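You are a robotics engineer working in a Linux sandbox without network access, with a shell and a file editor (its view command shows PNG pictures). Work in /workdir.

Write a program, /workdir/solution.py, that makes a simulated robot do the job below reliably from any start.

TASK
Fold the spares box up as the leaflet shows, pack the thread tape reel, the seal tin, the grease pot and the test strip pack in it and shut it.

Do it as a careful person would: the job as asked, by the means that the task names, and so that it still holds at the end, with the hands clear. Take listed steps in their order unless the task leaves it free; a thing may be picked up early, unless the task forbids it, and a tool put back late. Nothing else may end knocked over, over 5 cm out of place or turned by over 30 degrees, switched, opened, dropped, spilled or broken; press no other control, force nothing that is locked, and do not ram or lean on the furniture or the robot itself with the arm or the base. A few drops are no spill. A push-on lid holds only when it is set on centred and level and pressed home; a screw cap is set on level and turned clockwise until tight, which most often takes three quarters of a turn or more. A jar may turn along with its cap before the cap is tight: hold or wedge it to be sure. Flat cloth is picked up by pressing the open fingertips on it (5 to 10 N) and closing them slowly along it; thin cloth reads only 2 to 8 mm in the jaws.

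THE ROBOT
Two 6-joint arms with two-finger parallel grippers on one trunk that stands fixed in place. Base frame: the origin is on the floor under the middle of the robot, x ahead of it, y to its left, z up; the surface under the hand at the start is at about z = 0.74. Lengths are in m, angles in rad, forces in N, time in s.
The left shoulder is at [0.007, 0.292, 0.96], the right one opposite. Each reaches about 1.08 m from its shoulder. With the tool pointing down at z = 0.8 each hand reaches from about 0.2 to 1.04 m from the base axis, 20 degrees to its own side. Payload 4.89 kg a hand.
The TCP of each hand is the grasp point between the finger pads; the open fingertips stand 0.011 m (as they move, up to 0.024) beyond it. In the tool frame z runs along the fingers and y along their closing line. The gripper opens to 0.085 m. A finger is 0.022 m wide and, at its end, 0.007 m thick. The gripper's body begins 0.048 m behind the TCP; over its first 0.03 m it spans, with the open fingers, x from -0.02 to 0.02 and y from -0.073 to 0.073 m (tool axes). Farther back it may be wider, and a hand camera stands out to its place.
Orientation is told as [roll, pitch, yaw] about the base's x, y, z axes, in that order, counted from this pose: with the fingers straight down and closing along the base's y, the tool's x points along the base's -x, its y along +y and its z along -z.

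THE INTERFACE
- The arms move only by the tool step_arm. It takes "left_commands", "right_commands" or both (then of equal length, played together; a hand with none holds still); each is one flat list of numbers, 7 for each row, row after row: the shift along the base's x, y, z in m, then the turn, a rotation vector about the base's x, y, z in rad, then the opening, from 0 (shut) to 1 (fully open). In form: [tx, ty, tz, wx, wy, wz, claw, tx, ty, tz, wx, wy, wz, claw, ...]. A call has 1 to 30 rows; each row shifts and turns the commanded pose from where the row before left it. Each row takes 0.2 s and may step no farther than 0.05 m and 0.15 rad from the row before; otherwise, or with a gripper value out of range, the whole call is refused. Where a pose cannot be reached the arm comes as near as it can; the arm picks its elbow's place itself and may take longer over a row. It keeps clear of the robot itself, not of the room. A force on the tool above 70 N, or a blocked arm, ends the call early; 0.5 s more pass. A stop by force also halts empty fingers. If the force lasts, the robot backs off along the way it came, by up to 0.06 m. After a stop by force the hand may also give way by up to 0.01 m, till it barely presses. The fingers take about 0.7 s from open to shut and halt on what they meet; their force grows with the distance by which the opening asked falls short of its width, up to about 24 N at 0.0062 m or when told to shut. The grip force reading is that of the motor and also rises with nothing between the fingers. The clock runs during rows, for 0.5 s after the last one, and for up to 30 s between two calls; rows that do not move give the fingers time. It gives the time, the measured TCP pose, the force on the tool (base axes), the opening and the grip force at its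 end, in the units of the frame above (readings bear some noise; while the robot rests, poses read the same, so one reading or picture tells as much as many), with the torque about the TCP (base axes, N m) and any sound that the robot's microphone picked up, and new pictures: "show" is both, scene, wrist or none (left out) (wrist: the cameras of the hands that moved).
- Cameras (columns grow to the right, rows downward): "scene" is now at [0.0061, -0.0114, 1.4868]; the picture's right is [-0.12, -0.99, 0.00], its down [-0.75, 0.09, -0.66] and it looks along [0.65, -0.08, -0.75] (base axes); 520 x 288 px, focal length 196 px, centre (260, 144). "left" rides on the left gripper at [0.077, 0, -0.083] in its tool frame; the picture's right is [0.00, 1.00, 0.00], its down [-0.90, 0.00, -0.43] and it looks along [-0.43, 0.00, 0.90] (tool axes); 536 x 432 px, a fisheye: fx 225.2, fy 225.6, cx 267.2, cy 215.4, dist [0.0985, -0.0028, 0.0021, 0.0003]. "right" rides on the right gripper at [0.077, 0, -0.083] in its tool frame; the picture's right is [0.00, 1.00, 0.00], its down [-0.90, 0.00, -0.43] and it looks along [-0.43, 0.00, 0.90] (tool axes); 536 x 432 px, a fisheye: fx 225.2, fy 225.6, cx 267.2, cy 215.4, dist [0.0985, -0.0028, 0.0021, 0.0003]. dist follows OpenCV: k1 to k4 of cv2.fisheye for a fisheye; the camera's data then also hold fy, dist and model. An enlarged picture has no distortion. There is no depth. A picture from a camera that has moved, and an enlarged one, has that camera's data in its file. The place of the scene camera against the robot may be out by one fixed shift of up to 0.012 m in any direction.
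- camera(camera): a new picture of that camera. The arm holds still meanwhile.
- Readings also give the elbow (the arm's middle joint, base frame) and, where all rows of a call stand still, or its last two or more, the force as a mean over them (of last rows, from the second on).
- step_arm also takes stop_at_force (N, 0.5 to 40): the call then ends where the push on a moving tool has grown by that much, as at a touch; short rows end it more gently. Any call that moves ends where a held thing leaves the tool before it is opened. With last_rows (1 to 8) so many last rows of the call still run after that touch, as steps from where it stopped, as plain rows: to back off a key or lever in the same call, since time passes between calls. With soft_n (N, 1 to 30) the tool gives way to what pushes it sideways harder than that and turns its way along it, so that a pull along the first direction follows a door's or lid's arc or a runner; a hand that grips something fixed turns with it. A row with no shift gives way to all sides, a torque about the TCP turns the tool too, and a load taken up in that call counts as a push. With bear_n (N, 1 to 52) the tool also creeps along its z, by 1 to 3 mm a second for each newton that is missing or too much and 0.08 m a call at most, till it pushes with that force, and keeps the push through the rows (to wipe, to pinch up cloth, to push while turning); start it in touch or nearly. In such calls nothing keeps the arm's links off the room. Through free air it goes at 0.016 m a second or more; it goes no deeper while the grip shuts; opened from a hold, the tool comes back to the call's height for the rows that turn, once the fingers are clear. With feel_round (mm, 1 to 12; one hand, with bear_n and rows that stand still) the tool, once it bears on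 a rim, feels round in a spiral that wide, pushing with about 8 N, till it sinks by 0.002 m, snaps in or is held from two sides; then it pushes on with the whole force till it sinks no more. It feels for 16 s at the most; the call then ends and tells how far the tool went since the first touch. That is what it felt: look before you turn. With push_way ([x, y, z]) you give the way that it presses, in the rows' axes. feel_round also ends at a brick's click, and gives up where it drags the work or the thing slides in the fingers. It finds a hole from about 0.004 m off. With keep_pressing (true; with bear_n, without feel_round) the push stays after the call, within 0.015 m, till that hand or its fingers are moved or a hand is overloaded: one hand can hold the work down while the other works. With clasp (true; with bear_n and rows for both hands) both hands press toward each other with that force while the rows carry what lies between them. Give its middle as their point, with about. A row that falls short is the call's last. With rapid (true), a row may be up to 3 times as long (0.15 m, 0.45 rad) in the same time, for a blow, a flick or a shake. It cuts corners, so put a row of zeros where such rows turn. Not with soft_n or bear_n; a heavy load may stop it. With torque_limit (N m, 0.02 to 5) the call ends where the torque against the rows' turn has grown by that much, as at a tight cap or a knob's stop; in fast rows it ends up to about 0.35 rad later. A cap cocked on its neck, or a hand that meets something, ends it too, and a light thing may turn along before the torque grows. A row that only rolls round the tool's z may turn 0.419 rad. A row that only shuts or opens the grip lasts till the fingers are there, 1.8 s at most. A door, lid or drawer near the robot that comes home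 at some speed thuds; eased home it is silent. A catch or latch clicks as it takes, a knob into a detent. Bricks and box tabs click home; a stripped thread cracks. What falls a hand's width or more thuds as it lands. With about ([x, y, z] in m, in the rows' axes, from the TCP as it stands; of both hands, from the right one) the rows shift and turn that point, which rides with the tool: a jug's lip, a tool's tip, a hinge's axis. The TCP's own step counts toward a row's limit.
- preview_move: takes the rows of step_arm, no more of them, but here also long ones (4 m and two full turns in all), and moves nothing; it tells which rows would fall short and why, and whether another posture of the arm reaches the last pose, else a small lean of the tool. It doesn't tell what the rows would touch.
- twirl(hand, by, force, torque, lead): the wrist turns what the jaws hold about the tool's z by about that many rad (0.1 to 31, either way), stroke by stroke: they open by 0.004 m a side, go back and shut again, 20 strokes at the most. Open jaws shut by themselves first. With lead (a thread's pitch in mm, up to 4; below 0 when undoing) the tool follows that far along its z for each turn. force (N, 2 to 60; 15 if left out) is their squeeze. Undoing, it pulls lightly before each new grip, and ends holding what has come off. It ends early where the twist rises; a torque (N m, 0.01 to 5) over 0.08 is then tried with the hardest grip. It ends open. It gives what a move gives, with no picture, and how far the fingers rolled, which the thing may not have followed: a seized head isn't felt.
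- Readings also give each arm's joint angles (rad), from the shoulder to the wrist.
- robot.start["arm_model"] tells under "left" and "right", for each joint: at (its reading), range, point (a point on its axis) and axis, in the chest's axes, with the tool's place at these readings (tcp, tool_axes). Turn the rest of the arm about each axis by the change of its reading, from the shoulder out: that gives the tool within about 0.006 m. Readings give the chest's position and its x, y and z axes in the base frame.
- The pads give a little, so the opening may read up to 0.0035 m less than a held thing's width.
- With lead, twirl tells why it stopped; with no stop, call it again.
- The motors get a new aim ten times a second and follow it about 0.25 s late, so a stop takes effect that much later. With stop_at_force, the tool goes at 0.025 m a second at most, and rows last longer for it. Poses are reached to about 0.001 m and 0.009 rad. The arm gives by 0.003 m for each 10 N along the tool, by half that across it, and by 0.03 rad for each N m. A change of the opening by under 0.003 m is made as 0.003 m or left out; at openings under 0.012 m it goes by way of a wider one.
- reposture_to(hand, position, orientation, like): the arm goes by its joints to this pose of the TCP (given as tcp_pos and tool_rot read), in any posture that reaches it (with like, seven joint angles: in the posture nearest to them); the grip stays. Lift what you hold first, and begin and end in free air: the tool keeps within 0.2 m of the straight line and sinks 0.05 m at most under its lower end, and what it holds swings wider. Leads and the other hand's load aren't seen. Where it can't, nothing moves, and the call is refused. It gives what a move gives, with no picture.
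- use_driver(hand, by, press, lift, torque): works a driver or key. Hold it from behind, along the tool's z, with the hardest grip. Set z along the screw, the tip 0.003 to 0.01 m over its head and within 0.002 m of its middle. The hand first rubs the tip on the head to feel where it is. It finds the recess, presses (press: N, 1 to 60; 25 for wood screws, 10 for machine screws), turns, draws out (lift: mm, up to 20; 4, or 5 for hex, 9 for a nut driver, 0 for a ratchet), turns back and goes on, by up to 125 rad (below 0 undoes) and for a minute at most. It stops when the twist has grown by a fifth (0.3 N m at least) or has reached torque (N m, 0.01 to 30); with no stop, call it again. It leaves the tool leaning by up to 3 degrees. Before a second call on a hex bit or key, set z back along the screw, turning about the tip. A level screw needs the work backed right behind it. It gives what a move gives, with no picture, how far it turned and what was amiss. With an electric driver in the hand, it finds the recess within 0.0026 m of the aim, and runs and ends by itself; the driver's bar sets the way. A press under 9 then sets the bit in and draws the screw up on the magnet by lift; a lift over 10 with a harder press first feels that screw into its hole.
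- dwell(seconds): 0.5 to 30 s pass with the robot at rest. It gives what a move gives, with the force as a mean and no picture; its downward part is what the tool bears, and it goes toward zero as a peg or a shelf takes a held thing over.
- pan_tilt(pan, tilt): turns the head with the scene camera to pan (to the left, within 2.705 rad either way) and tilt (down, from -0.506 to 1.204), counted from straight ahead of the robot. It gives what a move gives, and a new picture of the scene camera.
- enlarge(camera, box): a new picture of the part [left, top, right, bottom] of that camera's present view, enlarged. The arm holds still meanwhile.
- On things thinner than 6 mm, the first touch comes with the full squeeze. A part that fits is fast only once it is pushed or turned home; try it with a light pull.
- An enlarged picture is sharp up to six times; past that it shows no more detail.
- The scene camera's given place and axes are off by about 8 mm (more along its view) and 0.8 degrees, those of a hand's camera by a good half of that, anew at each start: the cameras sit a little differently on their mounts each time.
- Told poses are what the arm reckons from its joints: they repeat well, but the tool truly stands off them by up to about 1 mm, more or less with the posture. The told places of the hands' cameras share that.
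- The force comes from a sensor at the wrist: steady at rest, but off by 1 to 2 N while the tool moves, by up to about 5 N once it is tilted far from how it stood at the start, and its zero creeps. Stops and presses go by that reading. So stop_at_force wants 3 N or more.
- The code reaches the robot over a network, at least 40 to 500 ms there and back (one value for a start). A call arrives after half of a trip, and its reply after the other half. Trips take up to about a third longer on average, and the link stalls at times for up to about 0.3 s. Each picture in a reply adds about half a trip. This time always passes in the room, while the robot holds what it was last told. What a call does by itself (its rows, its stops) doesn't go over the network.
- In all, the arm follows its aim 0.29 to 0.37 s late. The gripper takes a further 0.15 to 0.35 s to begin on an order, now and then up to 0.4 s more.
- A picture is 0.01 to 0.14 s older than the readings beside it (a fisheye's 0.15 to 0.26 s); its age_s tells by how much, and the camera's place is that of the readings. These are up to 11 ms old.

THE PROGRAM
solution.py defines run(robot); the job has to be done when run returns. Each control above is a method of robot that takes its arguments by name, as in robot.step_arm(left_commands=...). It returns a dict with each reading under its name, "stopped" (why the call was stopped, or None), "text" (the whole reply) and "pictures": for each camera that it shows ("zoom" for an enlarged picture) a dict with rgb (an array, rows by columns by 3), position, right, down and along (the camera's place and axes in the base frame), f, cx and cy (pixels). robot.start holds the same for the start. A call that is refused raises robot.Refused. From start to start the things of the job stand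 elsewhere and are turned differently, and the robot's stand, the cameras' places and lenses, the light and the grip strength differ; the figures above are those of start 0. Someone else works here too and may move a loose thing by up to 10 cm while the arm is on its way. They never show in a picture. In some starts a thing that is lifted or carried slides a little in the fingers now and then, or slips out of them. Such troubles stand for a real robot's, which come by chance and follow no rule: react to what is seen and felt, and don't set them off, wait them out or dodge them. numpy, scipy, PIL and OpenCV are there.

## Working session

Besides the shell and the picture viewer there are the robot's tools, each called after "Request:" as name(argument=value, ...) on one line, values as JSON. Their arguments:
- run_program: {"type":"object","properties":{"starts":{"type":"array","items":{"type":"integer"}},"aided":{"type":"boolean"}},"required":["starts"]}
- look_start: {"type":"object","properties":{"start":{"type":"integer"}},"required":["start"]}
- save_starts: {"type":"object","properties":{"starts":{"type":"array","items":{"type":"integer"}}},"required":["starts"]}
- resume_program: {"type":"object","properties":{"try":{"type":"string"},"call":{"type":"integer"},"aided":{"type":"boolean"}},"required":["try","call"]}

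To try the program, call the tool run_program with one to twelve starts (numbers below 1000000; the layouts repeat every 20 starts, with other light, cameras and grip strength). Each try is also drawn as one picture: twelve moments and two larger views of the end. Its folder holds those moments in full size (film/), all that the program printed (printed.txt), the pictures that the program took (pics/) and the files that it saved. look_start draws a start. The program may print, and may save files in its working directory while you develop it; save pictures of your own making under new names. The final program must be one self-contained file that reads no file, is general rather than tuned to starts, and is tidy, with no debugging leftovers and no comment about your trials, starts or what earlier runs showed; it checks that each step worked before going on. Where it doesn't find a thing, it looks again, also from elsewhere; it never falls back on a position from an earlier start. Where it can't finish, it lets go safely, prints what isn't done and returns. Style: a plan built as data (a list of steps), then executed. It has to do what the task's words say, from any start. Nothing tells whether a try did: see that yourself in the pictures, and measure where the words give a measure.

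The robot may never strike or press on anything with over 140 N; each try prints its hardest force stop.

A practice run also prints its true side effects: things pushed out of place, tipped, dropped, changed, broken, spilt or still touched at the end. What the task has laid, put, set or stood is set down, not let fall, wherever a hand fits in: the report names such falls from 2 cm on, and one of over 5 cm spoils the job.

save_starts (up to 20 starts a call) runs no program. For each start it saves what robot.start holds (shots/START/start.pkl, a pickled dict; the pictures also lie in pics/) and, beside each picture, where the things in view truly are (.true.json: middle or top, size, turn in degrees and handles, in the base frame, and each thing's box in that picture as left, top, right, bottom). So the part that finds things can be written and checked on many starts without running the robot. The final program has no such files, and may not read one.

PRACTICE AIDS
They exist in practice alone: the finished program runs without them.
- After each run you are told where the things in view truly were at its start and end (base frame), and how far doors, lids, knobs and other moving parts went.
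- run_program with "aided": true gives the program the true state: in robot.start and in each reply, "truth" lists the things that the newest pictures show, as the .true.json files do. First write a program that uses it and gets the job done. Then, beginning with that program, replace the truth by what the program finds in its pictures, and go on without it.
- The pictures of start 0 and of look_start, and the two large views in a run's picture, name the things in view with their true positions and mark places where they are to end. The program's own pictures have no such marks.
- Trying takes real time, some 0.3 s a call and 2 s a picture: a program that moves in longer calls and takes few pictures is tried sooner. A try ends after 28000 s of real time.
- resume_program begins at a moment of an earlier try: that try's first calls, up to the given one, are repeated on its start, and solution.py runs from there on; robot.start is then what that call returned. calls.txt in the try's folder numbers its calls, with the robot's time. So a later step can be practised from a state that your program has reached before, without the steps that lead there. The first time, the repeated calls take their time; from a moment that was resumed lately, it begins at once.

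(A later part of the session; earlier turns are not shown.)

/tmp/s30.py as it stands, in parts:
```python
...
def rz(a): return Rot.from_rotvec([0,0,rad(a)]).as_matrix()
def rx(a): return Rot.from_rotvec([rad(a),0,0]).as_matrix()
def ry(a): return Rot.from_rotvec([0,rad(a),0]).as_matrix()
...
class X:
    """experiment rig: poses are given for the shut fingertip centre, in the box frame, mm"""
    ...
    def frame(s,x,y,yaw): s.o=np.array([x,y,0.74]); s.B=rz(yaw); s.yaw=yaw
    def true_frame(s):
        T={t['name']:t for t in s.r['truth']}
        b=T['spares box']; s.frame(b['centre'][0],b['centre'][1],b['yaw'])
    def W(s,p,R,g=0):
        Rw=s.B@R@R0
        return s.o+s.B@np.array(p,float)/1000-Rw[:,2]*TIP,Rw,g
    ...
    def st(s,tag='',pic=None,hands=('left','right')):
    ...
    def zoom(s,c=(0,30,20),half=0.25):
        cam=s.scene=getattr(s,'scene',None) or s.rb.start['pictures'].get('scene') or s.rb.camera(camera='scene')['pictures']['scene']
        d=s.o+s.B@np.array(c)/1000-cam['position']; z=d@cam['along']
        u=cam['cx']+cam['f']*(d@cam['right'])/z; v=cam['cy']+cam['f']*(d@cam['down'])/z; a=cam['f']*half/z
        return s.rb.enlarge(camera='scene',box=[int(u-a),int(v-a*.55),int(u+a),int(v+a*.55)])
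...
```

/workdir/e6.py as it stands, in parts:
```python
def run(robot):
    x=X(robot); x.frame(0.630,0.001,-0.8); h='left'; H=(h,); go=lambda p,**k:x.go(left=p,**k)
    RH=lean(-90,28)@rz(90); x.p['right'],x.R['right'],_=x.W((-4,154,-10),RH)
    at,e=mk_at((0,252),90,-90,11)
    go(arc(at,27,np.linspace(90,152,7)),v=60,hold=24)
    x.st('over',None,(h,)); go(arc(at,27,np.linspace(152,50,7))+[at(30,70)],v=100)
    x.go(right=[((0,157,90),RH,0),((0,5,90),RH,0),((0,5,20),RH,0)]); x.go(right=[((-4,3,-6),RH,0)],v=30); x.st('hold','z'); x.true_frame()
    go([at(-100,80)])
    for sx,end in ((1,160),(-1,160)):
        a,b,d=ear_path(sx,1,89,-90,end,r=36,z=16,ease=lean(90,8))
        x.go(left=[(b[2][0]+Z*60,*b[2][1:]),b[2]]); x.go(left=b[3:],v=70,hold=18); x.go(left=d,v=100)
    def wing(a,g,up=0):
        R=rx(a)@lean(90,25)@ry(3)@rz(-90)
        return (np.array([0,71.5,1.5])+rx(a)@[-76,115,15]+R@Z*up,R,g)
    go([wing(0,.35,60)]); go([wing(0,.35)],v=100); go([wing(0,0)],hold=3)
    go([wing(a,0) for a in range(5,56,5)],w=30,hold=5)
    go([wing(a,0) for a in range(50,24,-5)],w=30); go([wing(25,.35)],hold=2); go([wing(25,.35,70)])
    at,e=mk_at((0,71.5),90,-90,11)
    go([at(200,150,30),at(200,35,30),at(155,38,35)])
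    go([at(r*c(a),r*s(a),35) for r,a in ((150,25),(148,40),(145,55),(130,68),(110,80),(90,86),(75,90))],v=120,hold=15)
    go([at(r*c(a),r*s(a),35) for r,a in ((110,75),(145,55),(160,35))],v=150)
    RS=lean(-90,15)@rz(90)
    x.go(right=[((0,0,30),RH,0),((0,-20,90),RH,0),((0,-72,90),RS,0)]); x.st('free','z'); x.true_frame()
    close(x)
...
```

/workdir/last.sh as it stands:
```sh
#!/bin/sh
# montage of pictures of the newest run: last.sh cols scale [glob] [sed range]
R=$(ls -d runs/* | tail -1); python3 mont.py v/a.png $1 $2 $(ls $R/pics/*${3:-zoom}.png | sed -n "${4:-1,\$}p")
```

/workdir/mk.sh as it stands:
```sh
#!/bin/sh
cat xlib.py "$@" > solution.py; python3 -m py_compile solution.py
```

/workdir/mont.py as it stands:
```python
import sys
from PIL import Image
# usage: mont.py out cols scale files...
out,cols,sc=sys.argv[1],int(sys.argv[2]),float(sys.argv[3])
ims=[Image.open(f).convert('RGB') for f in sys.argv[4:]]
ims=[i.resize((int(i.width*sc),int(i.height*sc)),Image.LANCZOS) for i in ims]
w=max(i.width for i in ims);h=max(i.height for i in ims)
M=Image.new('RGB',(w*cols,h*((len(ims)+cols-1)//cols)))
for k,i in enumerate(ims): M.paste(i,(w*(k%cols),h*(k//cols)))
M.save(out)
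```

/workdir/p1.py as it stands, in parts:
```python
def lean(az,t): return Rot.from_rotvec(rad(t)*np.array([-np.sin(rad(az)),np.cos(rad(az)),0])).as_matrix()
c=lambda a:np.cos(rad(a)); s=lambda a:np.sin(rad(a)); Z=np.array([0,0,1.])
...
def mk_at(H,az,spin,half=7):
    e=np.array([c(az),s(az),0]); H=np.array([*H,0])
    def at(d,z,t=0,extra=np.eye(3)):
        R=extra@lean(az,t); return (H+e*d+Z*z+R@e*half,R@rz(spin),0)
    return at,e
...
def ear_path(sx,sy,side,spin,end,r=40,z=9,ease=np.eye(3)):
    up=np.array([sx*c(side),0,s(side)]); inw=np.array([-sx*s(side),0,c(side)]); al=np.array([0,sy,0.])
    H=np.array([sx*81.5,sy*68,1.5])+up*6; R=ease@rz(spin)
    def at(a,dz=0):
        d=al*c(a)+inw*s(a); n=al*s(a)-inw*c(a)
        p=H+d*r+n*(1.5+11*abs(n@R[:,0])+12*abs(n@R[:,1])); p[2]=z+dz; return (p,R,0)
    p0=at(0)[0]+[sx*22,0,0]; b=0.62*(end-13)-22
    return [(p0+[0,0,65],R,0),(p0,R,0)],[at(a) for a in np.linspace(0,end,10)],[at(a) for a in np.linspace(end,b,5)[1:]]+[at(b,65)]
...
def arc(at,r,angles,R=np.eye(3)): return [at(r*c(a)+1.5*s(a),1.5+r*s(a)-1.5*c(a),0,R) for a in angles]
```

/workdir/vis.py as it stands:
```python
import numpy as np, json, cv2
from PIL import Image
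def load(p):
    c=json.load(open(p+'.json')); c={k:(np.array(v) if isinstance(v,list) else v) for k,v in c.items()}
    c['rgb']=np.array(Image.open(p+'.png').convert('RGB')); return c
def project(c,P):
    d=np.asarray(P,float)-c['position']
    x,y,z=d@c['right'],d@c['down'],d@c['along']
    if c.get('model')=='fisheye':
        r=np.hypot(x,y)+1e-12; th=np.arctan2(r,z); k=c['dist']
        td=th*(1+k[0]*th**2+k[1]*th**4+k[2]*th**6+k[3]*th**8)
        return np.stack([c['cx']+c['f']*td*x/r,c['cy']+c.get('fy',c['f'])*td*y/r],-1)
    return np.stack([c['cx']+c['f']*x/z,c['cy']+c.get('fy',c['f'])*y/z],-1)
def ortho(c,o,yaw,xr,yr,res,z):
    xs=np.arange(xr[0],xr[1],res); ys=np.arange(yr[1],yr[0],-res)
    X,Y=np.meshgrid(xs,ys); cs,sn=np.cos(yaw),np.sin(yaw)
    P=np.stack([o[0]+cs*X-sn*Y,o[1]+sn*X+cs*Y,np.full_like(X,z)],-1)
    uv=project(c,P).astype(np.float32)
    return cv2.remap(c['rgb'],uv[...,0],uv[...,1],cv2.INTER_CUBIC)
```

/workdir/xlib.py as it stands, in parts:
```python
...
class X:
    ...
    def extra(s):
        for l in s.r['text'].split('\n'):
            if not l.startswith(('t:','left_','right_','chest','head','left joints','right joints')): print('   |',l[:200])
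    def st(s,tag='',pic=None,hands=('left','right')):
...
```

```bash
cd /workdir
cat > e7.py <<'E'
def run(robot):
    x=X(robot); x.frame(0.630,0.001,-0.8); h='left'; H=(h,); go=lambda p,**k:x.go(left=p,**k)
    RH=lean(-90,28)@rz(90); x.p['right'],x.R['right'],_=x.W((-4,154,-10),RH)
    at,e=mk_at((0,252),90,-90,11)
    go(arc(at,27,np.linspace(90,114,3)),v=60,hold=24)
    x.st('over',None,(h,)); go(arc(at,27,np.linspace(114,40,6))+[at(40,70)],v=100)
    x.go(right=[((0,157,90),RH,0),((0,5,90),RH,0),((0,5,20),RH,0)]); x.go(right=[((-4,3,-6),RH,0)],v=30); x.st('hold','z',()); x.true_frame()
    go([at(-100,80)])
    for sx,end in ((1,160),(-1,160),(-1,0),(-1,160)):
        if not end:
            R=lean(90,8)@rz(-90); P=[(np.array([-81.5+38*s(a),68+38*c(a),20]),R,0) for a in np.linspace(128,-5,8)]
            go([(P[0][0]+Z*60,R,0),P[0]]); go(P,v=70,hold=20); x.st('unfold','z',()); go(P[::-1]+[(P[0][0]+Z*60,R,0)],v=70); x.st('back','z',()); continue
        a,b,d=ear_path(sx,1,89,-90,end,r=36,z=16,ease=lean(90,8))
        x.go(left=[(b[1][0]+Z*60,*b[1][1:]),b[1]]); x.go(left=b[2:],v=70,hold=18); x.go(left=d,v=100)
    def wing(a,g,up=0):
        R=rx(a)@lean(90,25)@ry(3)@rz(-90)
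        return (np.array([0,71.5,1.5])+rx(a)@[-76,115,15]+R@Z*up,R,g)
    go([wing(0,.35,60)]); go([wing(0,.35)],v=100); go([wing(0,0)],hold=3)
    go([wing(a,0) for a in range(5,56,5)],w=30,hold=5)
    go([wing(a,0) for a in range(50,24,-5)],w=30); go([wing(25,.35)],hold=2); go([wing(25,.35,70)])
    at,e=mk_at((0,71.5),90,-90,11)
    go([at(200,150,30),at(200,35,30),at(155,38,35)])
    go([at(r*c(a),r*s(a),35) for r,a in ((150,25),(148,40),(145,55),(130,68),(110,80),(90,86),(75,90))],v=120,hold=15)
    go([at(r*c(a),r*s(a),35) for r,a in ((110,75),(145,55),(160,35))],v=150)
    RS=lean(-90,25)@rz(90)
    x.go(right=[((0,0,30),RH,0),((0,-20,90),RH,0),((0,-110,90),RS,.6)]); x.st('free','z',()); x.true_frame()
    close(x)
def close(x):
    go=lambda p,**k:x.go(left=p,**k); fr,e=mk_at((0,0),-90,90,11); op=lambda q:(q[0],q[1],.6)
    x.go(right=[op(fr(90,40,25)),op(fr(73,40,25))])
    at,e=mk_at((0,71),90,-90,11)
    go([at(r*c(a),r*s(a),35) for r,a in ((148,40),(145,55),(130,68),(110,80),(90,86),(75,91))],v=80)
    def lid(a):
        rho=26+a*.35
        return at(rho*c(90+a)+1.5*s(90+a),48.5+rho*s(90+a)-1.5*c(90+a),35-a*.08)
    go([lid(a) for a in (10,20,30,40,50,60,71)],v=40,hold=1); x.st('lid','z')
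    x.go(right=[op(fr(92,45,20)),op(fr(92,60,0))],v=60); x.st('up',None)
    x.go(right=[op(fr(76,56,0))],v=30); x.st('t1','z')
    x.go(right=[op(fr(68,53,0)),op(fr(59,57,10))],v=30); x.st('t2','z')
    go([lid(a) for a in (76,82)],v=30,hold=1); x.st('in','z')
    x.go(right=[op(fr(80,60,15)),op(fr(80,42,25)),op(fr(74,40,25))],v=60); x.st('out')
    go([lid(88),lid(94)],v=30,hold=20); x.st('held','z'); go([at(-55,110,28)],v=20); x.st('off','z',())
    x.go(right=[op(fr(120,100,25))],hold=40); x.st('later','z',())
E
./mk.sh p1.py e7.py
```

```text
(no output)
```

Request:
resume_program(try="033_start9", call=106, aided=true)

```text
start 9: the program ran to its end; ended at 408 s after 53 calls; force stops 1, the hardest at 73 N; side effects: sb box lid is still touched; picture: runs/037_start9/film.png
truly, at the start (base frame, m): spares box middle [0.627, 0.001, 0.741], turned 0.0 degrees; thread tape reel middle [0.667, -0.489, 0.752], turned 63.0 degrees; spares box inside top [0.627, 0.002, 0.743], turned 0.0 degrees; seal tin middle [0.709, -0.404, 0.753], turned 63.0 degrees; grease pot middle [0.577, -0.445, 0.753], turned 63.0 degrees; test strip pack middle [0.615, -0.357, 0.752], turned 63.0 degrees; spares box left side middle [0.522, 0.001, 0.741], turned to -0.0 degrees (shut 90.0, open 0.0); spares box left front ear middle [0.522, -0.096, 0.741], turned to -0.0 degrees (shut 90.0, open 0.0); spares box left back ear middle [0.523, 0.096, 0.741], turned to 0.0 degrees (shut 90.0, open 0.0); spares box front wall middle [0.627, -0.095, 0.741], turned to -0.0 degrees (shut 90.0, open 0.0); spares box wall top middle [0.627, -0.121, 0.741], turned to -0.0 degrees (shut 90.0, open 0.0); spares box inner wall middle [0.626, -0.148, 0.741], turned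 to 0.0 degrees (shut 90.0, open 0.0); spares box back wall middle [0.628, 0.096, 0.741], turned to -0.0 degrees (shut 90.0, open 0.0); spares box left lid wing middle [0.533, 0.189, 0.741], turned to 0.0 degrees (shut 90.0, open 0.0); spares box right side middle [0.732, 0.0, 0.741], turned to -0.0 degrees (shut 90.0, open 0.0); spares box right front ear middle [0.732, -0.097, 0.741], turned to -0.0 degrees (shut 90.0, open 0.0)
truly, at the end (base frame, m): spares box middle [0.631, -0.013, 0.741], turned 0.0 degrees; thread tape reel middle [0.667, -0.489, 0.752], turned 63.0 degrees; spares box inside top [0.631, -0.011, 0.743], turned 0.0 degrees; seal tin middle [0.709, -0.404, 0.753], turned 63.0 degrees; grease pot middle [0.577, -0.445, 0.753], turned 63.0 degrees; test strip pack middle [0.615, -0.357, 0.752], turned 63.0 degrees; spares box lid flap middle [0.631, -0.013, 0.844], turned to 62.7 degrees (shut 90.0, open 0.0); spares box lid middle [0.63, 0.053, 0.805], turned to 114.4 degrees (shut 90.0, open 0.0); spares box wall top middle [0.631, -0.081, 0.789], turned to 80.4 degrees (shut 90.0, open 0.0); spares box right lid wing middle [0.705, 0.04, 0.794], turned to 99.7 degrees (shut 90.0, open 0.0); spares box front wall middle [0.631, -0.084, 0.765], turned to 89.5 degrees (shut 90.0, open 0.0); spares box left lid wing middle [0.536, 0.053, 0.809], turned to -9.0 degrees (shut 90.0, open 0.0); spares box inner wall middle [0.631, -0.077, 0.766], turned to 98.6 degrees (shut 90.0, open 0.0); spares box left back ear middle [0.574, 0.05, 0.766], turned to 100.9 degrees (shut 90.0, open 0.0); spares box back wall middle [0.63, 0.081, 0.751], turned to 22.7 degrees (shut 90.0, open 0.0); spares box right side middle [0.713, -0.013, 0.765], turned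 to 88.6 degrees (shut 90.0, open 0.0)
truly, parts that move: spares box left side turns from 90 (shut) to 0 (open) degrees: -0 at the start, -0 to 91.7 on the way, 88.6 at the end; spares box left front ear turns from 90 (shut) to 0 (open) degrees: -0 at the start, -0 to -0 on the way, -0 at the end; spares box left back ear turns from 90 (shut) to 0 (open) degrees: 0 at the start, -27.8 to 172 on the way, 100.9 at the end; spares box front wall turns from 90 (shut) to 0 (open) degrees: -0 at the start, -0 to 90.6 on the way, 89.5 at the end; spares box wall top turns from 90 (shut) to 0 (open) degrees: -0 at the start, -0 to 83.8 on the way, 80.4 at the end; spares box inner wall turns from 90 (shut) to 0 (open) degrees: 0 at the start, 0 to 98.6 on the way, 98.6 at the end; spares box back wall turns from 90 (shut) to 0 (open) degrees: -0 at the start, -0.1 to 34.3 on the way, 22.7 at the end; spares box left lid wing turns from 90 (shut) to 0 (open) degrees: 0 at the start, -69.5 to 93.7 on the way, -9 at the end
at 73 N
   | stops so far: 1, the hardest at 73 N
   | stops so far: 1, the hardest at 73 N
   | stops so far: 1, the hardest at 73 N
   | stops so far: 1, the hardest at 73 N
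   | stops so far: 1, the hardest at 73 N
   | stops so far: 1, the hardest at 73 N
   | stops so far: 1, the hardest at 73 N
   | stops so far: 1, the hardest at 73 N
   | stops so far: 1, the hardest at 73 N
   | stops so far: 1, the hardest at 73 N
free t363 LS=89 RS=89 LBE=48 RBE=92 FW=89 WT=84 IW=95 LID=60 LW=75 RW=92 FL=63 box[1,-9,1] 0 tilt0
   | stops so far: 1, the hardest at 73 N
   | stops so far: 1, the hardest at 73 N
   | stops so far: 1, the hardest at 73 N
lid t373 L[0.7,35.1,67.5] F[-2.5,9.0,11.4] R[0.9,-83.4,33.5] F[0.0,-6.7,0.4] LS=89 RS=89 LBE=98 RBE=169 FW=90 WT=83 IW=96 BW=27 LID=123 LW=-14 RW=103 FL=63 box[0,-3,1] 0 tilt0
   | stops so far: 1, the hardest at 73 N
up t375 L[1.1,33.3,67.2] F[-0.4,3.0,10.0] R[0.3,-101.0,58.8] F[0.8,-0.7,0.3] LS=89 RS=89 LBE=99 RBE=169 FW=89 WT=83 IW=96 BW=27 LID=123 LW=-15 RW=102 FL=63 box[0,-4,1] 0 tilt0
   | stops so far: 1, the hardest at 73 N
t1 t378 L[1.1,33.3,67.2] F[-0.7,3.0,10.3] R[0.5,-85.9,54.8] F[0.6,-0.7,-0.3] LS=89 RS=89 LBE=99 RBE=169 FW=89 WT=83 IW=96 BW=27 LID=123 LW=-15 RW=102 FL=63 box[0,-4,1] 0 tilt0
   | stops so far: 1, the hardest at 73 N
t2 t380 L[1.1,33.2,67.2] F[-0.9,3.6,10.5] R[1.0,-69.0,53.8] F[0.2,-0.4,0.6] LS=89 RS=89 LBE=98 RBE=169 FW=89 WT=83 IW=96 BW=27 LID=123 LW=-15 RW=102 FL=63 box[0,-4,1] 0 tilt0
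   | stops so far: 1, the hardest at 73 N
in t382 L[1.6,28.4,65.7] F[-3.6,7.4,24.5] R[0.7,-69.1,54.0] F[0.3,-0.5,0.6] LS=89 RS=89 LBE=120 RBE=170 FW=89 WT=83 IW=96 BW=29 LID=123 LW=-30 RW=102 FL=63 box[1,-7,1] 0 tilt0
   | stops so far: 1, the hardest at 73 N
out t385 L[1.7,27.2,64.8] F[-1.7,3.6,22.4] R[1.9,-87.4,36.7] F[-1.1,-11.8,7.7] LS=89 RS=89 LBE=130 RBE=171 FW=91 WT=83 IW=96 BW=30 LID=124 LW=-37 RW=101 FL=63 box[1,-7,1] 0 tilt0
   | stops so far: 1, the hardest at 73 N
held t391 L[2.0,21.4,55.9] F[-3.6,1.7,29.9] R[1.7,-86.7,36.6] F[0.0,-9.7,7.1] LS=89 RS=88 LBE=172 RBE=172 FW=91 WT=81 IW=98 BW=34 LID=129 LW=-70 RW=116 FL=63 box[1,-6,1] 0 tilt0
   (left tool)
   | stops so far: 1, the hardest at 73 N
off t396 LS=89 RS=89 LBE=101 RBE=166 FW=90 WT=80 IW=99 BW=23 LID=114 LW=-9 RW=100 FL=63 box[1,-3,1] 0 tilt0
   | stops so far: 1, the hardest at 73 N
   | stops so far: 1, the hardest at 73 N
later t407 LS=89 RS=89 LBE=101 RBE=166 FW=90 WT=80 IW=99 BW=23 LID=114 LW=-9 RW=100 FL=63 box[1,-4,1] 0 tilt0
```

```bash
cd /workdir && head -8 runs/037_start9/printed.txt | cut -c1-220; sed -i "s/('t:','left_'/('stops so','t:','left_'/" xlib.py; ./last.sh 3 0.8 zoom '1,6'
```

```text
over t279 L[1.0,252.9,27.4] F[0.8,3.6,2.6] LS=89 RS=89 LBE=78 RBE=79 LW=94 RW=92 FL=110 box[-1,-1,2] 1 tilt0
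hold t287 LS=89 RS=89 LBE=78 RBE=79 FW=89 WT=84 IW=95 LW=94 RW=92 FL=63 box[-1,-1,1] 1 tilt0
unfold t320 LS=89 RS=89 LBE=-28 RBE=92 FW=89 WT=84 IW=95 LW=94 RW=92 FL=63 box[0,-1,1] 0 tilt0
back t325 LS=89 RS=89 LBE=-3 RBE=92 FW=89 WT=84 IW=95 LW=94 RW=92 FL=63 box[0,-1,1] 0 tilt0
   | stops so far: 1, the hardest at 73 N
   | stopped in row 8 (left hand): the force on the tool passed its limit at 73 N (the readings are from after the stop); the commanded pose is now the measured one
   | stops so far: 1, the hardest at 73 N
   | stops so far: 1, the hardest at 73 N
```

View /workdir/v/a.png

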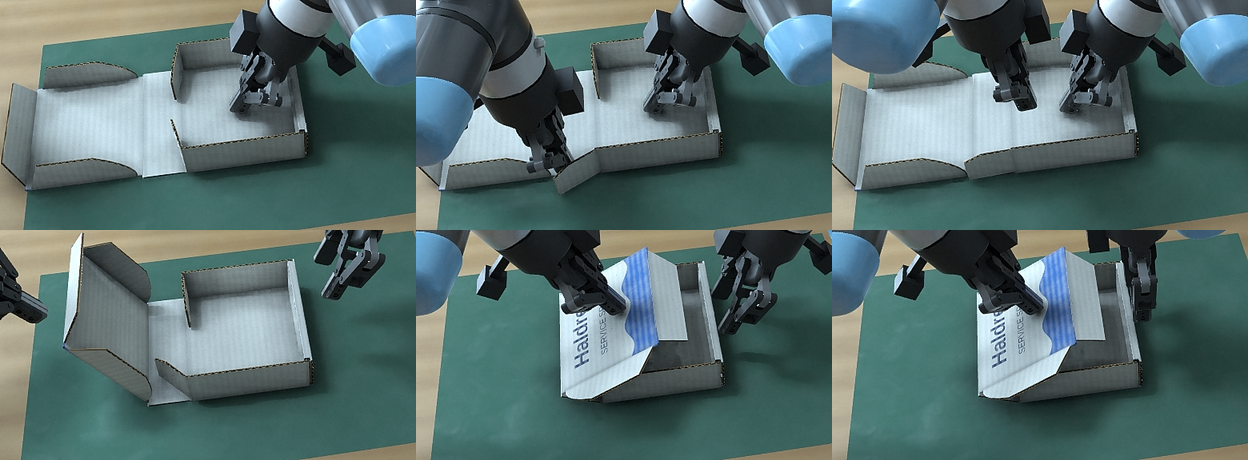

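```bash
cd /workdir && python3 - <<'E'
s=open('e7.py').read()
s=s.replace("((1,160),(-1,160),(-1,0),(-1,160))","((1,160),(-1,160))")
open('e7.py','w').write(s)
E
./mk.sh p1.py e7.py
```

```text
(no output)
```

Request:
resume_program(try="033_start9", call=106, aided=true)

```text
start 9: the program ran to its end; ended at 385 s after 44 calls; force stops 0; side effects: none; picture: runs/038_start9/film.png
truly, at the start (base frame, m): spares box middle [0.627, 0.001, 0.741], turned 0.0 degrees; thread tape reel middle [0.667, -0.489, 0.752], turned 63.0 degrees; spares box inside top [0.627, 0.002, 0.743], turned 0.0 degrees; seal tin middle [0.709, -0.404, 0.753], turned 63.0 degrees; grease pot middle [0.577, -0.445, 0.753], turned 63.0 degrees; test strip pack middle [0.615, -0.357, 0.752], turned 63.0 degrees; spares box left side middle [0.522, 0.001, 0.741], turned to -0.0 degrees (shut 90.0, open 0.0); spares box left front ear middle [0.522, -0.096, 0.741], turned to -0.0 degrees (shut 90.0, open 0.0); spares box left back ear middle [0.523, 0.096, 0.741], turned to 0.0 degrees (shut 90.0, open 0.0); spares box front wall middle [0.627, -0.095, 0.741], turned to -0.0 degrees (shut 90.0, open 0.0); spares box wall top middle [0.627, -0.121, 0.741], turned to -0.0 degrees (shut 90.0, open 0.0); spares box inner wall middle [0.626, -0.148, 0.741], turned to 0.0 degrees (shut 90.0, open 0.0); spares box back wall middle [0.628, 0.096, 0.741], turned to -0.0 degrees (shut 90.0, open 0.0); spares box left lid wing middle [0.533, 0.189, 0.741], turned to 0.0 degrees (shut 90.0, open 0.0); spares box right side middle [0.732, 0.0, 0.741], turned to -0.0 degrees (shut 90.0, open 0.0); spares box right front ear middle [0.732, -0.097, 0.741], turned to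 -0.0 degrees (shut 90.0, open 0.0)
truly, at the end (base frame, m): spares box middle [0.628, -0.003, 0.742], turned -1.0 degrees; thread tape reel middle [0.667, -0.489, 0.752], turned 63.0 degrees; seal tin middle [0.709, -0.404, 0.753], turned 63.0 degrees; grease pot middle [0.577, -0.445, 0.753], turned 63.0 degrees; test strip pack middle [0.615, -0.357, 0.752], turned 63.0 degrees; spares box lid middle [0.629, 0.004, 0.788], turned to 93.4 degrees (shut 90.0, open 0.0); spares box wall top middle [0.627, -0.072, 0.789], turned to 82.6 degrees (shut 90.0, open 0.0); spares box back wall middle [0.63, 0.069, 0.765], turned to 87.4 degrees (shut 90.0, open 0.0); spares box front wall middle [0.627, -0.075, 0.765], turned to 89.4 degrees (shut 90.0, open 0.0); spares box inner wall middle [0.627, -0.068, 0.766], turned to 96.5 degrees (shut 90.0, open 0.0); spares box lid flap middle [0.627, -0.064, 0.768], turned to 86.3 degrees (shut 90.0, open 0.0); spares box right lid wing middle [0.705, -0.001, 0.77], turned to 92.5 degrees (shut 90.0, open 0.0); spares box left lid wing middle [0.552, 0.003, 0.77], turned to 92.8 degrees (shut 90.0, open 0.0); spares box right side middle [0.71, -0.005, 0.765], turned to 89.7 degrees (shut 90.0, open 0.0); spares box left side middle [0.547, -0.001, 0.765], turned to 89.7 degrees (shut 90.0, open 0.0); goods tray middle [0.627, -0.413, 0.745], turned 63.0 degrees
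truly, parts that move: spares box left side turns from 90 (shut) to 0 (open) degrees: -0 at the start, -0 to 89.7 on the way, 89.7 at the end; spares box left front ear turns from 90 (shut) to 0 (open) degrees: -0 at the start, -0 to -0 on the way, -0 at the end; spares box left back ear turns from 90 (shut) to 0 (open) degrees: 0 at the start, 0 to 156 on the way, 89.9 at the end; spares box front wall turns from 90 (shut) to 0 (open) degrees: -0 at the start, -0 to 90.5 on the way, 89.4 at the end; spares box wall top turns from 90 (shut) to 0 (open) degrees: -0 at the start, -0 to 83.8 on the way, 82.6 at the end; spares box inner wall turns from 90 (shut) to 0 (open) degrees: 0 at the start, 0 to 96.5 on the way, 96.5 at the end; spares box back wall turns from 90 (shut) to 0 (open) degrees: -0 at the start, -0.1 to 90.7 on the way, 87.4 at the end; spares box left lid wing turns from 90 (shut) to 0 (open) degrees: 0 at the start, 0 to 93.7 on the way, 92.8 at the end
over t279 L[1.0,252.9,27.4] F[0.8,3.6,2.6] LS=89 RS=89 LBE=78 RBE=79 LW=94 RW=92 FL=110 box[-1,-1,2] 1 tilt0
hold t287 LS=89 RS=89 LBE=78 RBE=79 FW=89 WT=84 IW=95 LW=94 RW=92 FL=63 box[-1,-1,1] 1 tilt0
free t342 LS=89 RS=89 LBE=90 RBE=92 FW=89 WT=84 IW=95 BW=40 LW=93 RW=92 FL=63 box[-1,-2,1] -1 tilt0
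lid t352 L[1.4,33.8,63.4] F[-1.9,6.1,9.1] R[-0.7,-83.8,35.5] F[0.6,-3.7,0.7] LS=89 RS=89 LBE=94 RBE=94 FW=90 WT=84 IW=95 BW=91 LID=70 LW=93 RW=92 FL=63 box[1,-3,1] 0 tilt0
up t354 L[1.7,32.3,62.5] F[0.6,-0.1,5.3] R[-1.2,-102.7,60.0] F[0.1,-0.8,-0.3] LS=89 RS=89 LBE=92 RBE=93 FW=89 WT=84 IW=96 BW=91 LID=73 LW=93 RW=92 FL=61 box[1,-4,1] 0 tilt0
t1 t356 L[1.5,32.4,62.4] F[-0.1,1.2,5.6] R[-1.3,-87.3,56.0] F[0.5,-2.0,0.6] LS=89 RS=89 LBE=90 RBE=92 FW=89 WT=84 IW=96 BW=90 LID=73 LW=93 RW=92 FL=79 box[0,-4,1] 0 tilt0
t2 t358 L[1.2,32.7,63.8] F[-1.8,3.1,8.0] R[-0.7,-70.1,55.6] F[0.1,-3.1,-0.6] LS=89 RS=89 LBE=90 RBE=92 FW=89 WT=83 IW=96 BW=90 LID=71 LW=93 RW=92 FL=107 box[0,-3,1] 0 tilt0
in t360 L[1.9,29.6,61.0] F[-2.4,11.7,21.0] R[-1.0,-70.8,54.3] F[0.6,-5.0,-3.1] LS=89 RS=89 LBE=93 RBE=93 FW=89 WT=83 IW=96 BW=91 LID=75 LW=93 RW=92 FL=114 box[1,-5,1] 0 tilt0
out t363 L[1.7,26.3,54.5] F[0.1,4.1,8.0] R[-0.2,-87.0,40.0] F[-2.0,-10.3,11.6] LS=89 RS=89 LBE=93 RBE=93 FW=90 WT=83 IW=96 BW=90 LID=91 LW=93 RW=92 FL=90 box[1,-7,1] 0 tilt0
held t369 L[1.8,24.7,52.6] F[-5.7,12.4,30.2] R[-0.9,-85.7,36.7] F[0.1,-7.6,3.8] LS=90 RS=90 LBE=93 RBE=93 FW=90 WT=83 IW=96 BW=91 LID=92 LW=93 RW=92 FL=88 box[1,-5,1] 0 tilt0
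off t374 LS=90 RS=90 LBE=90 RBE=90 FW=89 WT=83 IW=96 BW=87 LID=93 LW=93 RW=92 FL=86 box[0,-1,2] 0 tilt0
later t385 LS=90 RS=90 LBE=90 RBE=90 FW=89 WT=83 IW=96 BW=87 LID=93 LW=93 RW=92 FL=86 box[0,-1,2] 0 tilt0
```

```bash
cd /workdir && ./last.sh 3 0.8 zoom '3,$'
```

```text
(no output)
```

View /workdir/v/a.png

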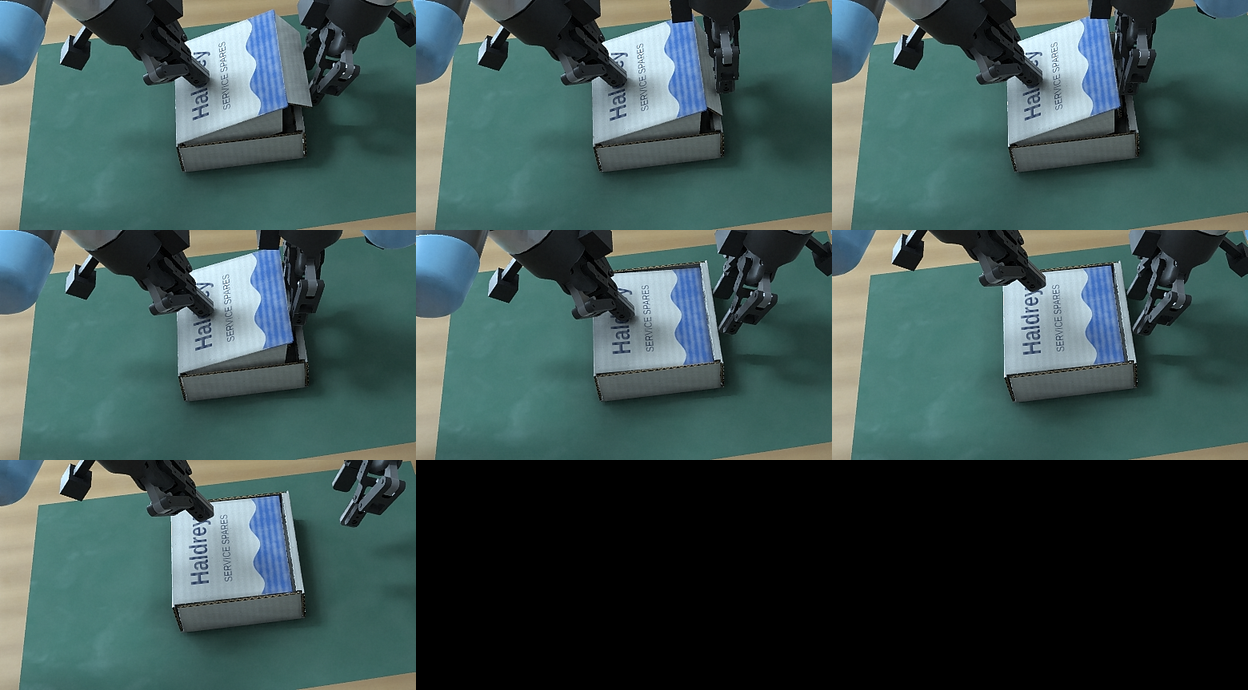

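```bash
cd /workdir && cat > ov.py <<'E'
import pickle,json,glob,numpy as np
from vis import *
T=[]
for s in range(20):
    st=pickle.load(open(f'shots/{s}/start.pkl','rb'))
    d={}
    for f in glob.glob(f'shots/{s}/pics/*.true.json'):
        for t in json.load(open(f))['things']: d[t['name']]=t
    b=d['spares box']; others=[k for k in d if not k.startswith('spares') and k not in('grease pot','seal tin','test strip pack','thread tape reel')]
    print(s,np.round(st['left_tcp_pos'],2),np.round(st['right_tcp_pos'],2),b['centre'],b['yaw'],[(k,d[k].get('centre')) for k in others],np.round(st['head pan, tilt'],2))
    c={k:(np.array(v) if isinstance(v,list) else v) for k,v in st['pictures']['scene'].items()}
    T.append(ortho(c,(0.65,0),-np.pi/2,(-.55,.65),(-.4,.45),0.004,0.74))
print(st.keys()); print({k:v for k,v in st['pictures']['left'].items() if k!='rgb'})
Image.fromarray(np.vstack([np.hstack(T[i:i+5]) for i in range(0,20,5)])).save('v/a.png')
E
python3 ov.py
```

```text
0 [0.65 0.03 0.99] [ 0.55 -0.48  1.02] [0.702, 0.008, 0.741] -17.0 [] [-0.12  0.85]
1 [0.55 0.08 1.03] [ 0.38 -0.41  1.  ] [0.584, -0.009, 0.741] -71.0 [] [-0.32  0.88]
2 [0.56 0.03 1.04] [ 0.48 -0.36  1.05] [0.604, -0.03, 0.741] -102.0 [('goods tray', [0.683, -0.324, 0.745])] [-0.19  0.84]
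3 [0.56 0.02 1.05] [ 0.49 -0.44  1.02] [0.681, -0.074, 0.741] -59.0 [('goods tray', [0.669, -0.402, 0.745])] [-0.27  0.82]
4 [0.65 0.09 1.01] [ 0.42 -0.37  1.08] [0.605, 0.001, 0.741] 52.0 [] [-0.34  0.92]
5 [0.64 0.05 0.97] [ 0.44 -0.43  1.01] [0.708, -0.026, 0.741] -81.0 [] [-0.33  0.8 ]
6 [0.56 0.04 1.06] [ 0.47 -0.41  0.98] [0.487, 0.057, 0.741] -81.0 [('goods tray', [0.518, -0.339, 0.745])] [-0.36  0.99]
7 [0.61 0.09 0.99] [ 0.64 -0.43  1.01] [0.54, 0.067, 0.741] -30.0 [('goods tray', [0.635, -0.362, 0.745])] [-0.17  0.91]
8 [0.56 0.06 1.06] [ 0.44 -0.5   1.07] [0.516, -0.017, 0.741] -69.0 [] [-0.31  0.92]
9 [ 0.47 -0.04  1.  ] [ 0.39 -0.4   1.07] [0.627, 0.001, 0.741] 0.0 [] [-0.17  0.84]
10 [0.62 0.14 1.08] [ 0.48 -0.4   0.99] [0.501, 0.083, 0.741] -59.0 [('goods tray', [0.57, -0.291, 0.745])] [-0.15  0.95]
11 [0.56 0.05 1.06] [ 0.52 -0.38  0.99] [0.684, -0.013, 0.741] -23.0 [('goods tray', [0.773, -0.32, 0.745])] [-0.15  0.79]
12 [0.56 0.07 1.07] [ 0.4  -0.39  1.  ] [0.653, 0.01, 0.741] -98.0 [('goods tray', [0.708, -0.339, 0.745])] [-0.13  0.83]
13 [0.56 0.01 1.08] [ 0.48 -0.54  1.03] [0.657, -0.073, 0.741] -43.0 [('goods tray', [0.719, -0.411, 0.745])] [-0.31  0.83]
14 [0.55 0.09 1.08] [ 0.42 -0.37  1.02] [0.516, 0.036, 0.741] -43.0 [('goods tray', [0.575, -0.311, 0.745])] [-0.2   0.92]
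15 [0.55 0.08 1.02] [ 0.5  -0.45  0.97] [0.62, 0.108, 0.741] 7.0 [('goods tray', [0.63, -0.327, 0.745])] [-0.15  0.86]
16 [0.69 0.24 1.02] [ 0.57 -0.41  1.02] [0.762, 0.096, 0.741] 20.0 [('goods tray', [0.667, -0.281, 0.745])] [-0.13  0.81]
17 [0.6  0.14 1.  ] [ 0.57 -0.43  0.97] [0.785, -0.015, 0.741] 41.0 [('goods tray', [0.729, -0.367, 0.745])] [-0.12  0.83]
18 [0.55 0.12 1.04] [ 0.4  -0.39  0.98] [0.698, -0.012, 0.741] -66.0 [('goods tray', [0.699, -0.339, 0.745])] [-0.1   0.84]
19 [0.64 0.05 1.  ] [ 0.53 -0.37  0.98] [0.613, 0.031, 0.741] -111.0 [('goods tray', [0.706, -0.316, 0.745])] [-0.29  0.88]
dict_keys(['stopped', 'text', 't', 'left_tcp_pos', 'left_tool_rot', 'left_contact_force', 'left_torque', 'left_opening', 'left_grip_force', 'left_joint angles', 'left_elbow', 'right_tcp_pos', 'right_tool_rot', 'right_contact_force', 'right_torque', 'right_opening', 'right_grip_force', 'right_joint angles', 'right_elbow', 'chest position', 'chest axes', 'head pan, tilt', 'pictures', 'arm_model'])
{'position': array([0.5683, 0.0506, 1.0794]), 'right': array([1.3e-03, 1.0e+00, 1.0e-04]), 'down': array([ 0.9026, -0.0012,  0.4305]), 'along': array([ 4.305e-01, -6.000e-04, -9.026e-01]), 'f': 225.2, 'cx': 267.2, 'cy': 215.4, 'fy': 225.6, 'dist': array([ 0.0985, -0.0028,  0.0021,  0.0003]), 'model': 'fisheye', 'age_s': 0.183}
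```

View /workdir/v/a.png

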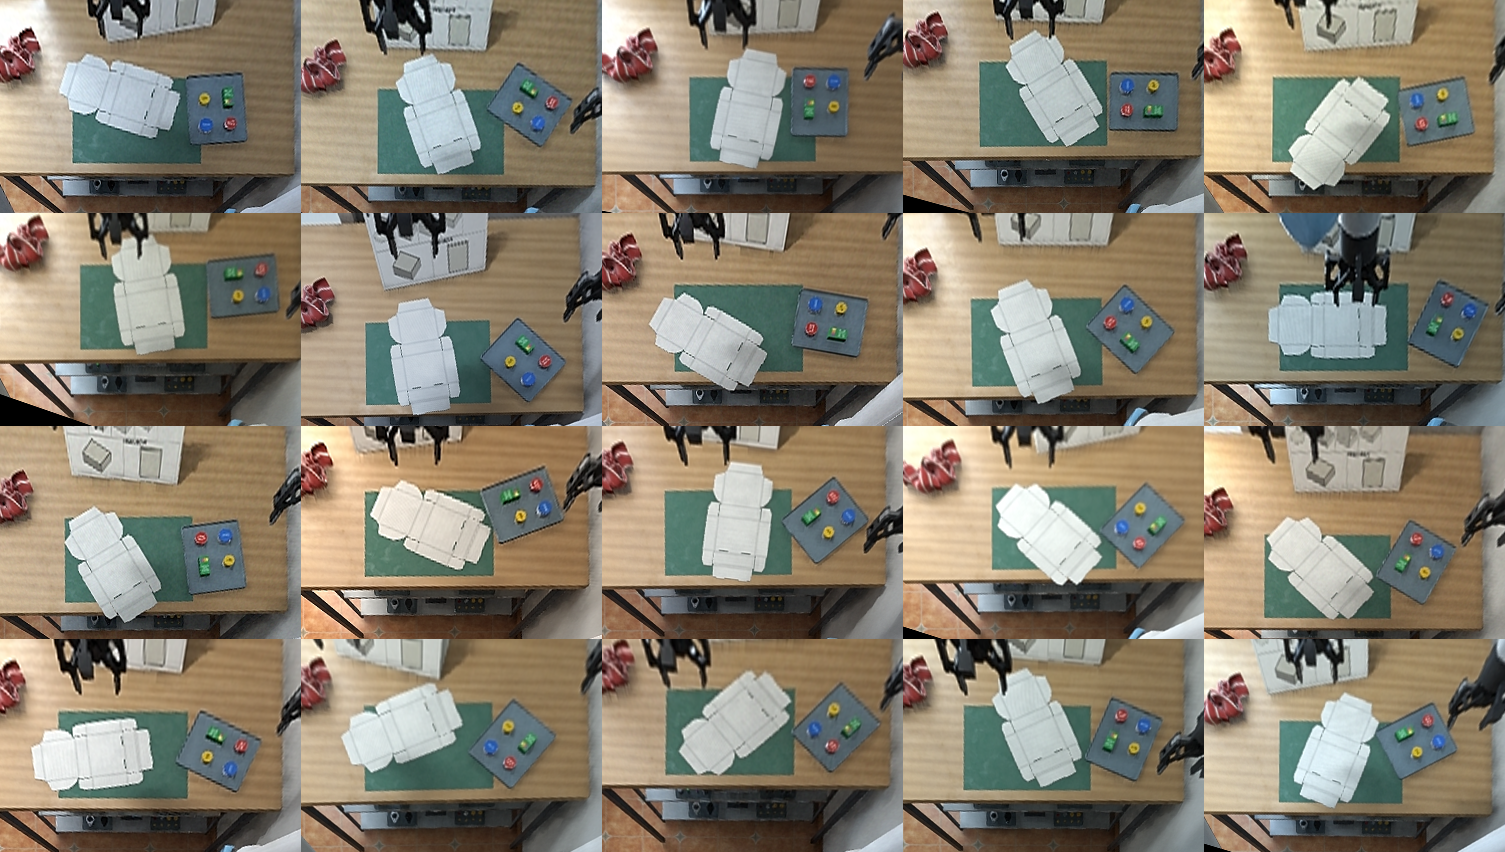

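```bash
cd /workdir && cat $(ls runs/038_start9/pics/*zoom.json | tail -1); echo; cat $(ls runs/038_start9/pics/*scene.json | tail -1); echo
cat > e8.py <<'E'
def run(robot):
    x=X(robot); x.true_frame(); T={t['name']:t for t in x.r['truth']}
    tray=np.mean([T[k]['centre'][:2] for k in ('grease pot','seal tin','test strip pack','thread tape reel')],0)
    mid=(x.o+x.B@[0,.059,0])[:2]; yaw=x.yaw
    gx=np.clip(.62,mid[0]-.06,mid[0]+.04); goal=np.array([gx,tray[1]+np.sqrt(.46**2-(gx-tray[0])**2)])
    x.frame(0,0,0); RL=lean(150,15); RR=lean(-135,12)
    def at(m,a,z): return dict(left=((*(m*1000+rz(a)[:2,:2]@[0,141]),z),RL,0),right=((*(m*1000+rz(a)[:2,:2]@[0,-154]),z),RR,0))
    def go(P,**k): return x.go(left=[p['left'] for p in P],right=[p['right'] for p in P],**k)
    go([at(mid,yaw,230),at(mid,yaw,90)],show='both',hold=1); go([at(mid,yaw,12)]); go([at(mid,yaw,-3)],v=30,hold=1); x.st('press')
    go([at(goal,yaw,-3)],v=120); x.st('moved')
    go([at(goal,a,-3) for a in np.linspace(yaw,0,2+int(abs(yaw)/8))[1:]],v=120); x.st('turned')
    go([at(goal,0,30)]); x.frame(goal[0],goal[1]-.059,0); print('goal',np.round(x.o,3))
    x.go(left=[((90,200,150),rz(0),1)],right=[((90,-110,150),rz(0),1)],hold=2,show='wrist'); x.st('a',None,())
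    x.go(left=[((0,170,130),lean(90,15)@rz(-110),0)],right=[((0,-70,130),lean(-90,15)@rz(110),0)],w=42,hold=2,show='wrist'); x.st('b',None,())
    x.zoom((0,59,0),0.28)
E
./mk.sh p1.py e8.py
```

```text
{"position": [0.006, -0.0157, 1.4875], "right": [-0.1684, -0.9857, 0.0], "down": [-0.7371, 0.1259, -0.6639], "along": [0.6544, -0.1118, -0.7478], "f": 981.4, "cx": 414.9, "cy": 116.3, "age_s": 0.037}
{"position": [0.0051, -0.0157, 1.4875], "right": [-0.1684, -0.9857, -0.0001], "down": [-0.7367, 0.1259, -0.6644], "along": [0.6549, -0.1118, -0.7474], "f": 177.4, "cx": 260.0, "cy": 144.0, "age_s": 0.044}
```

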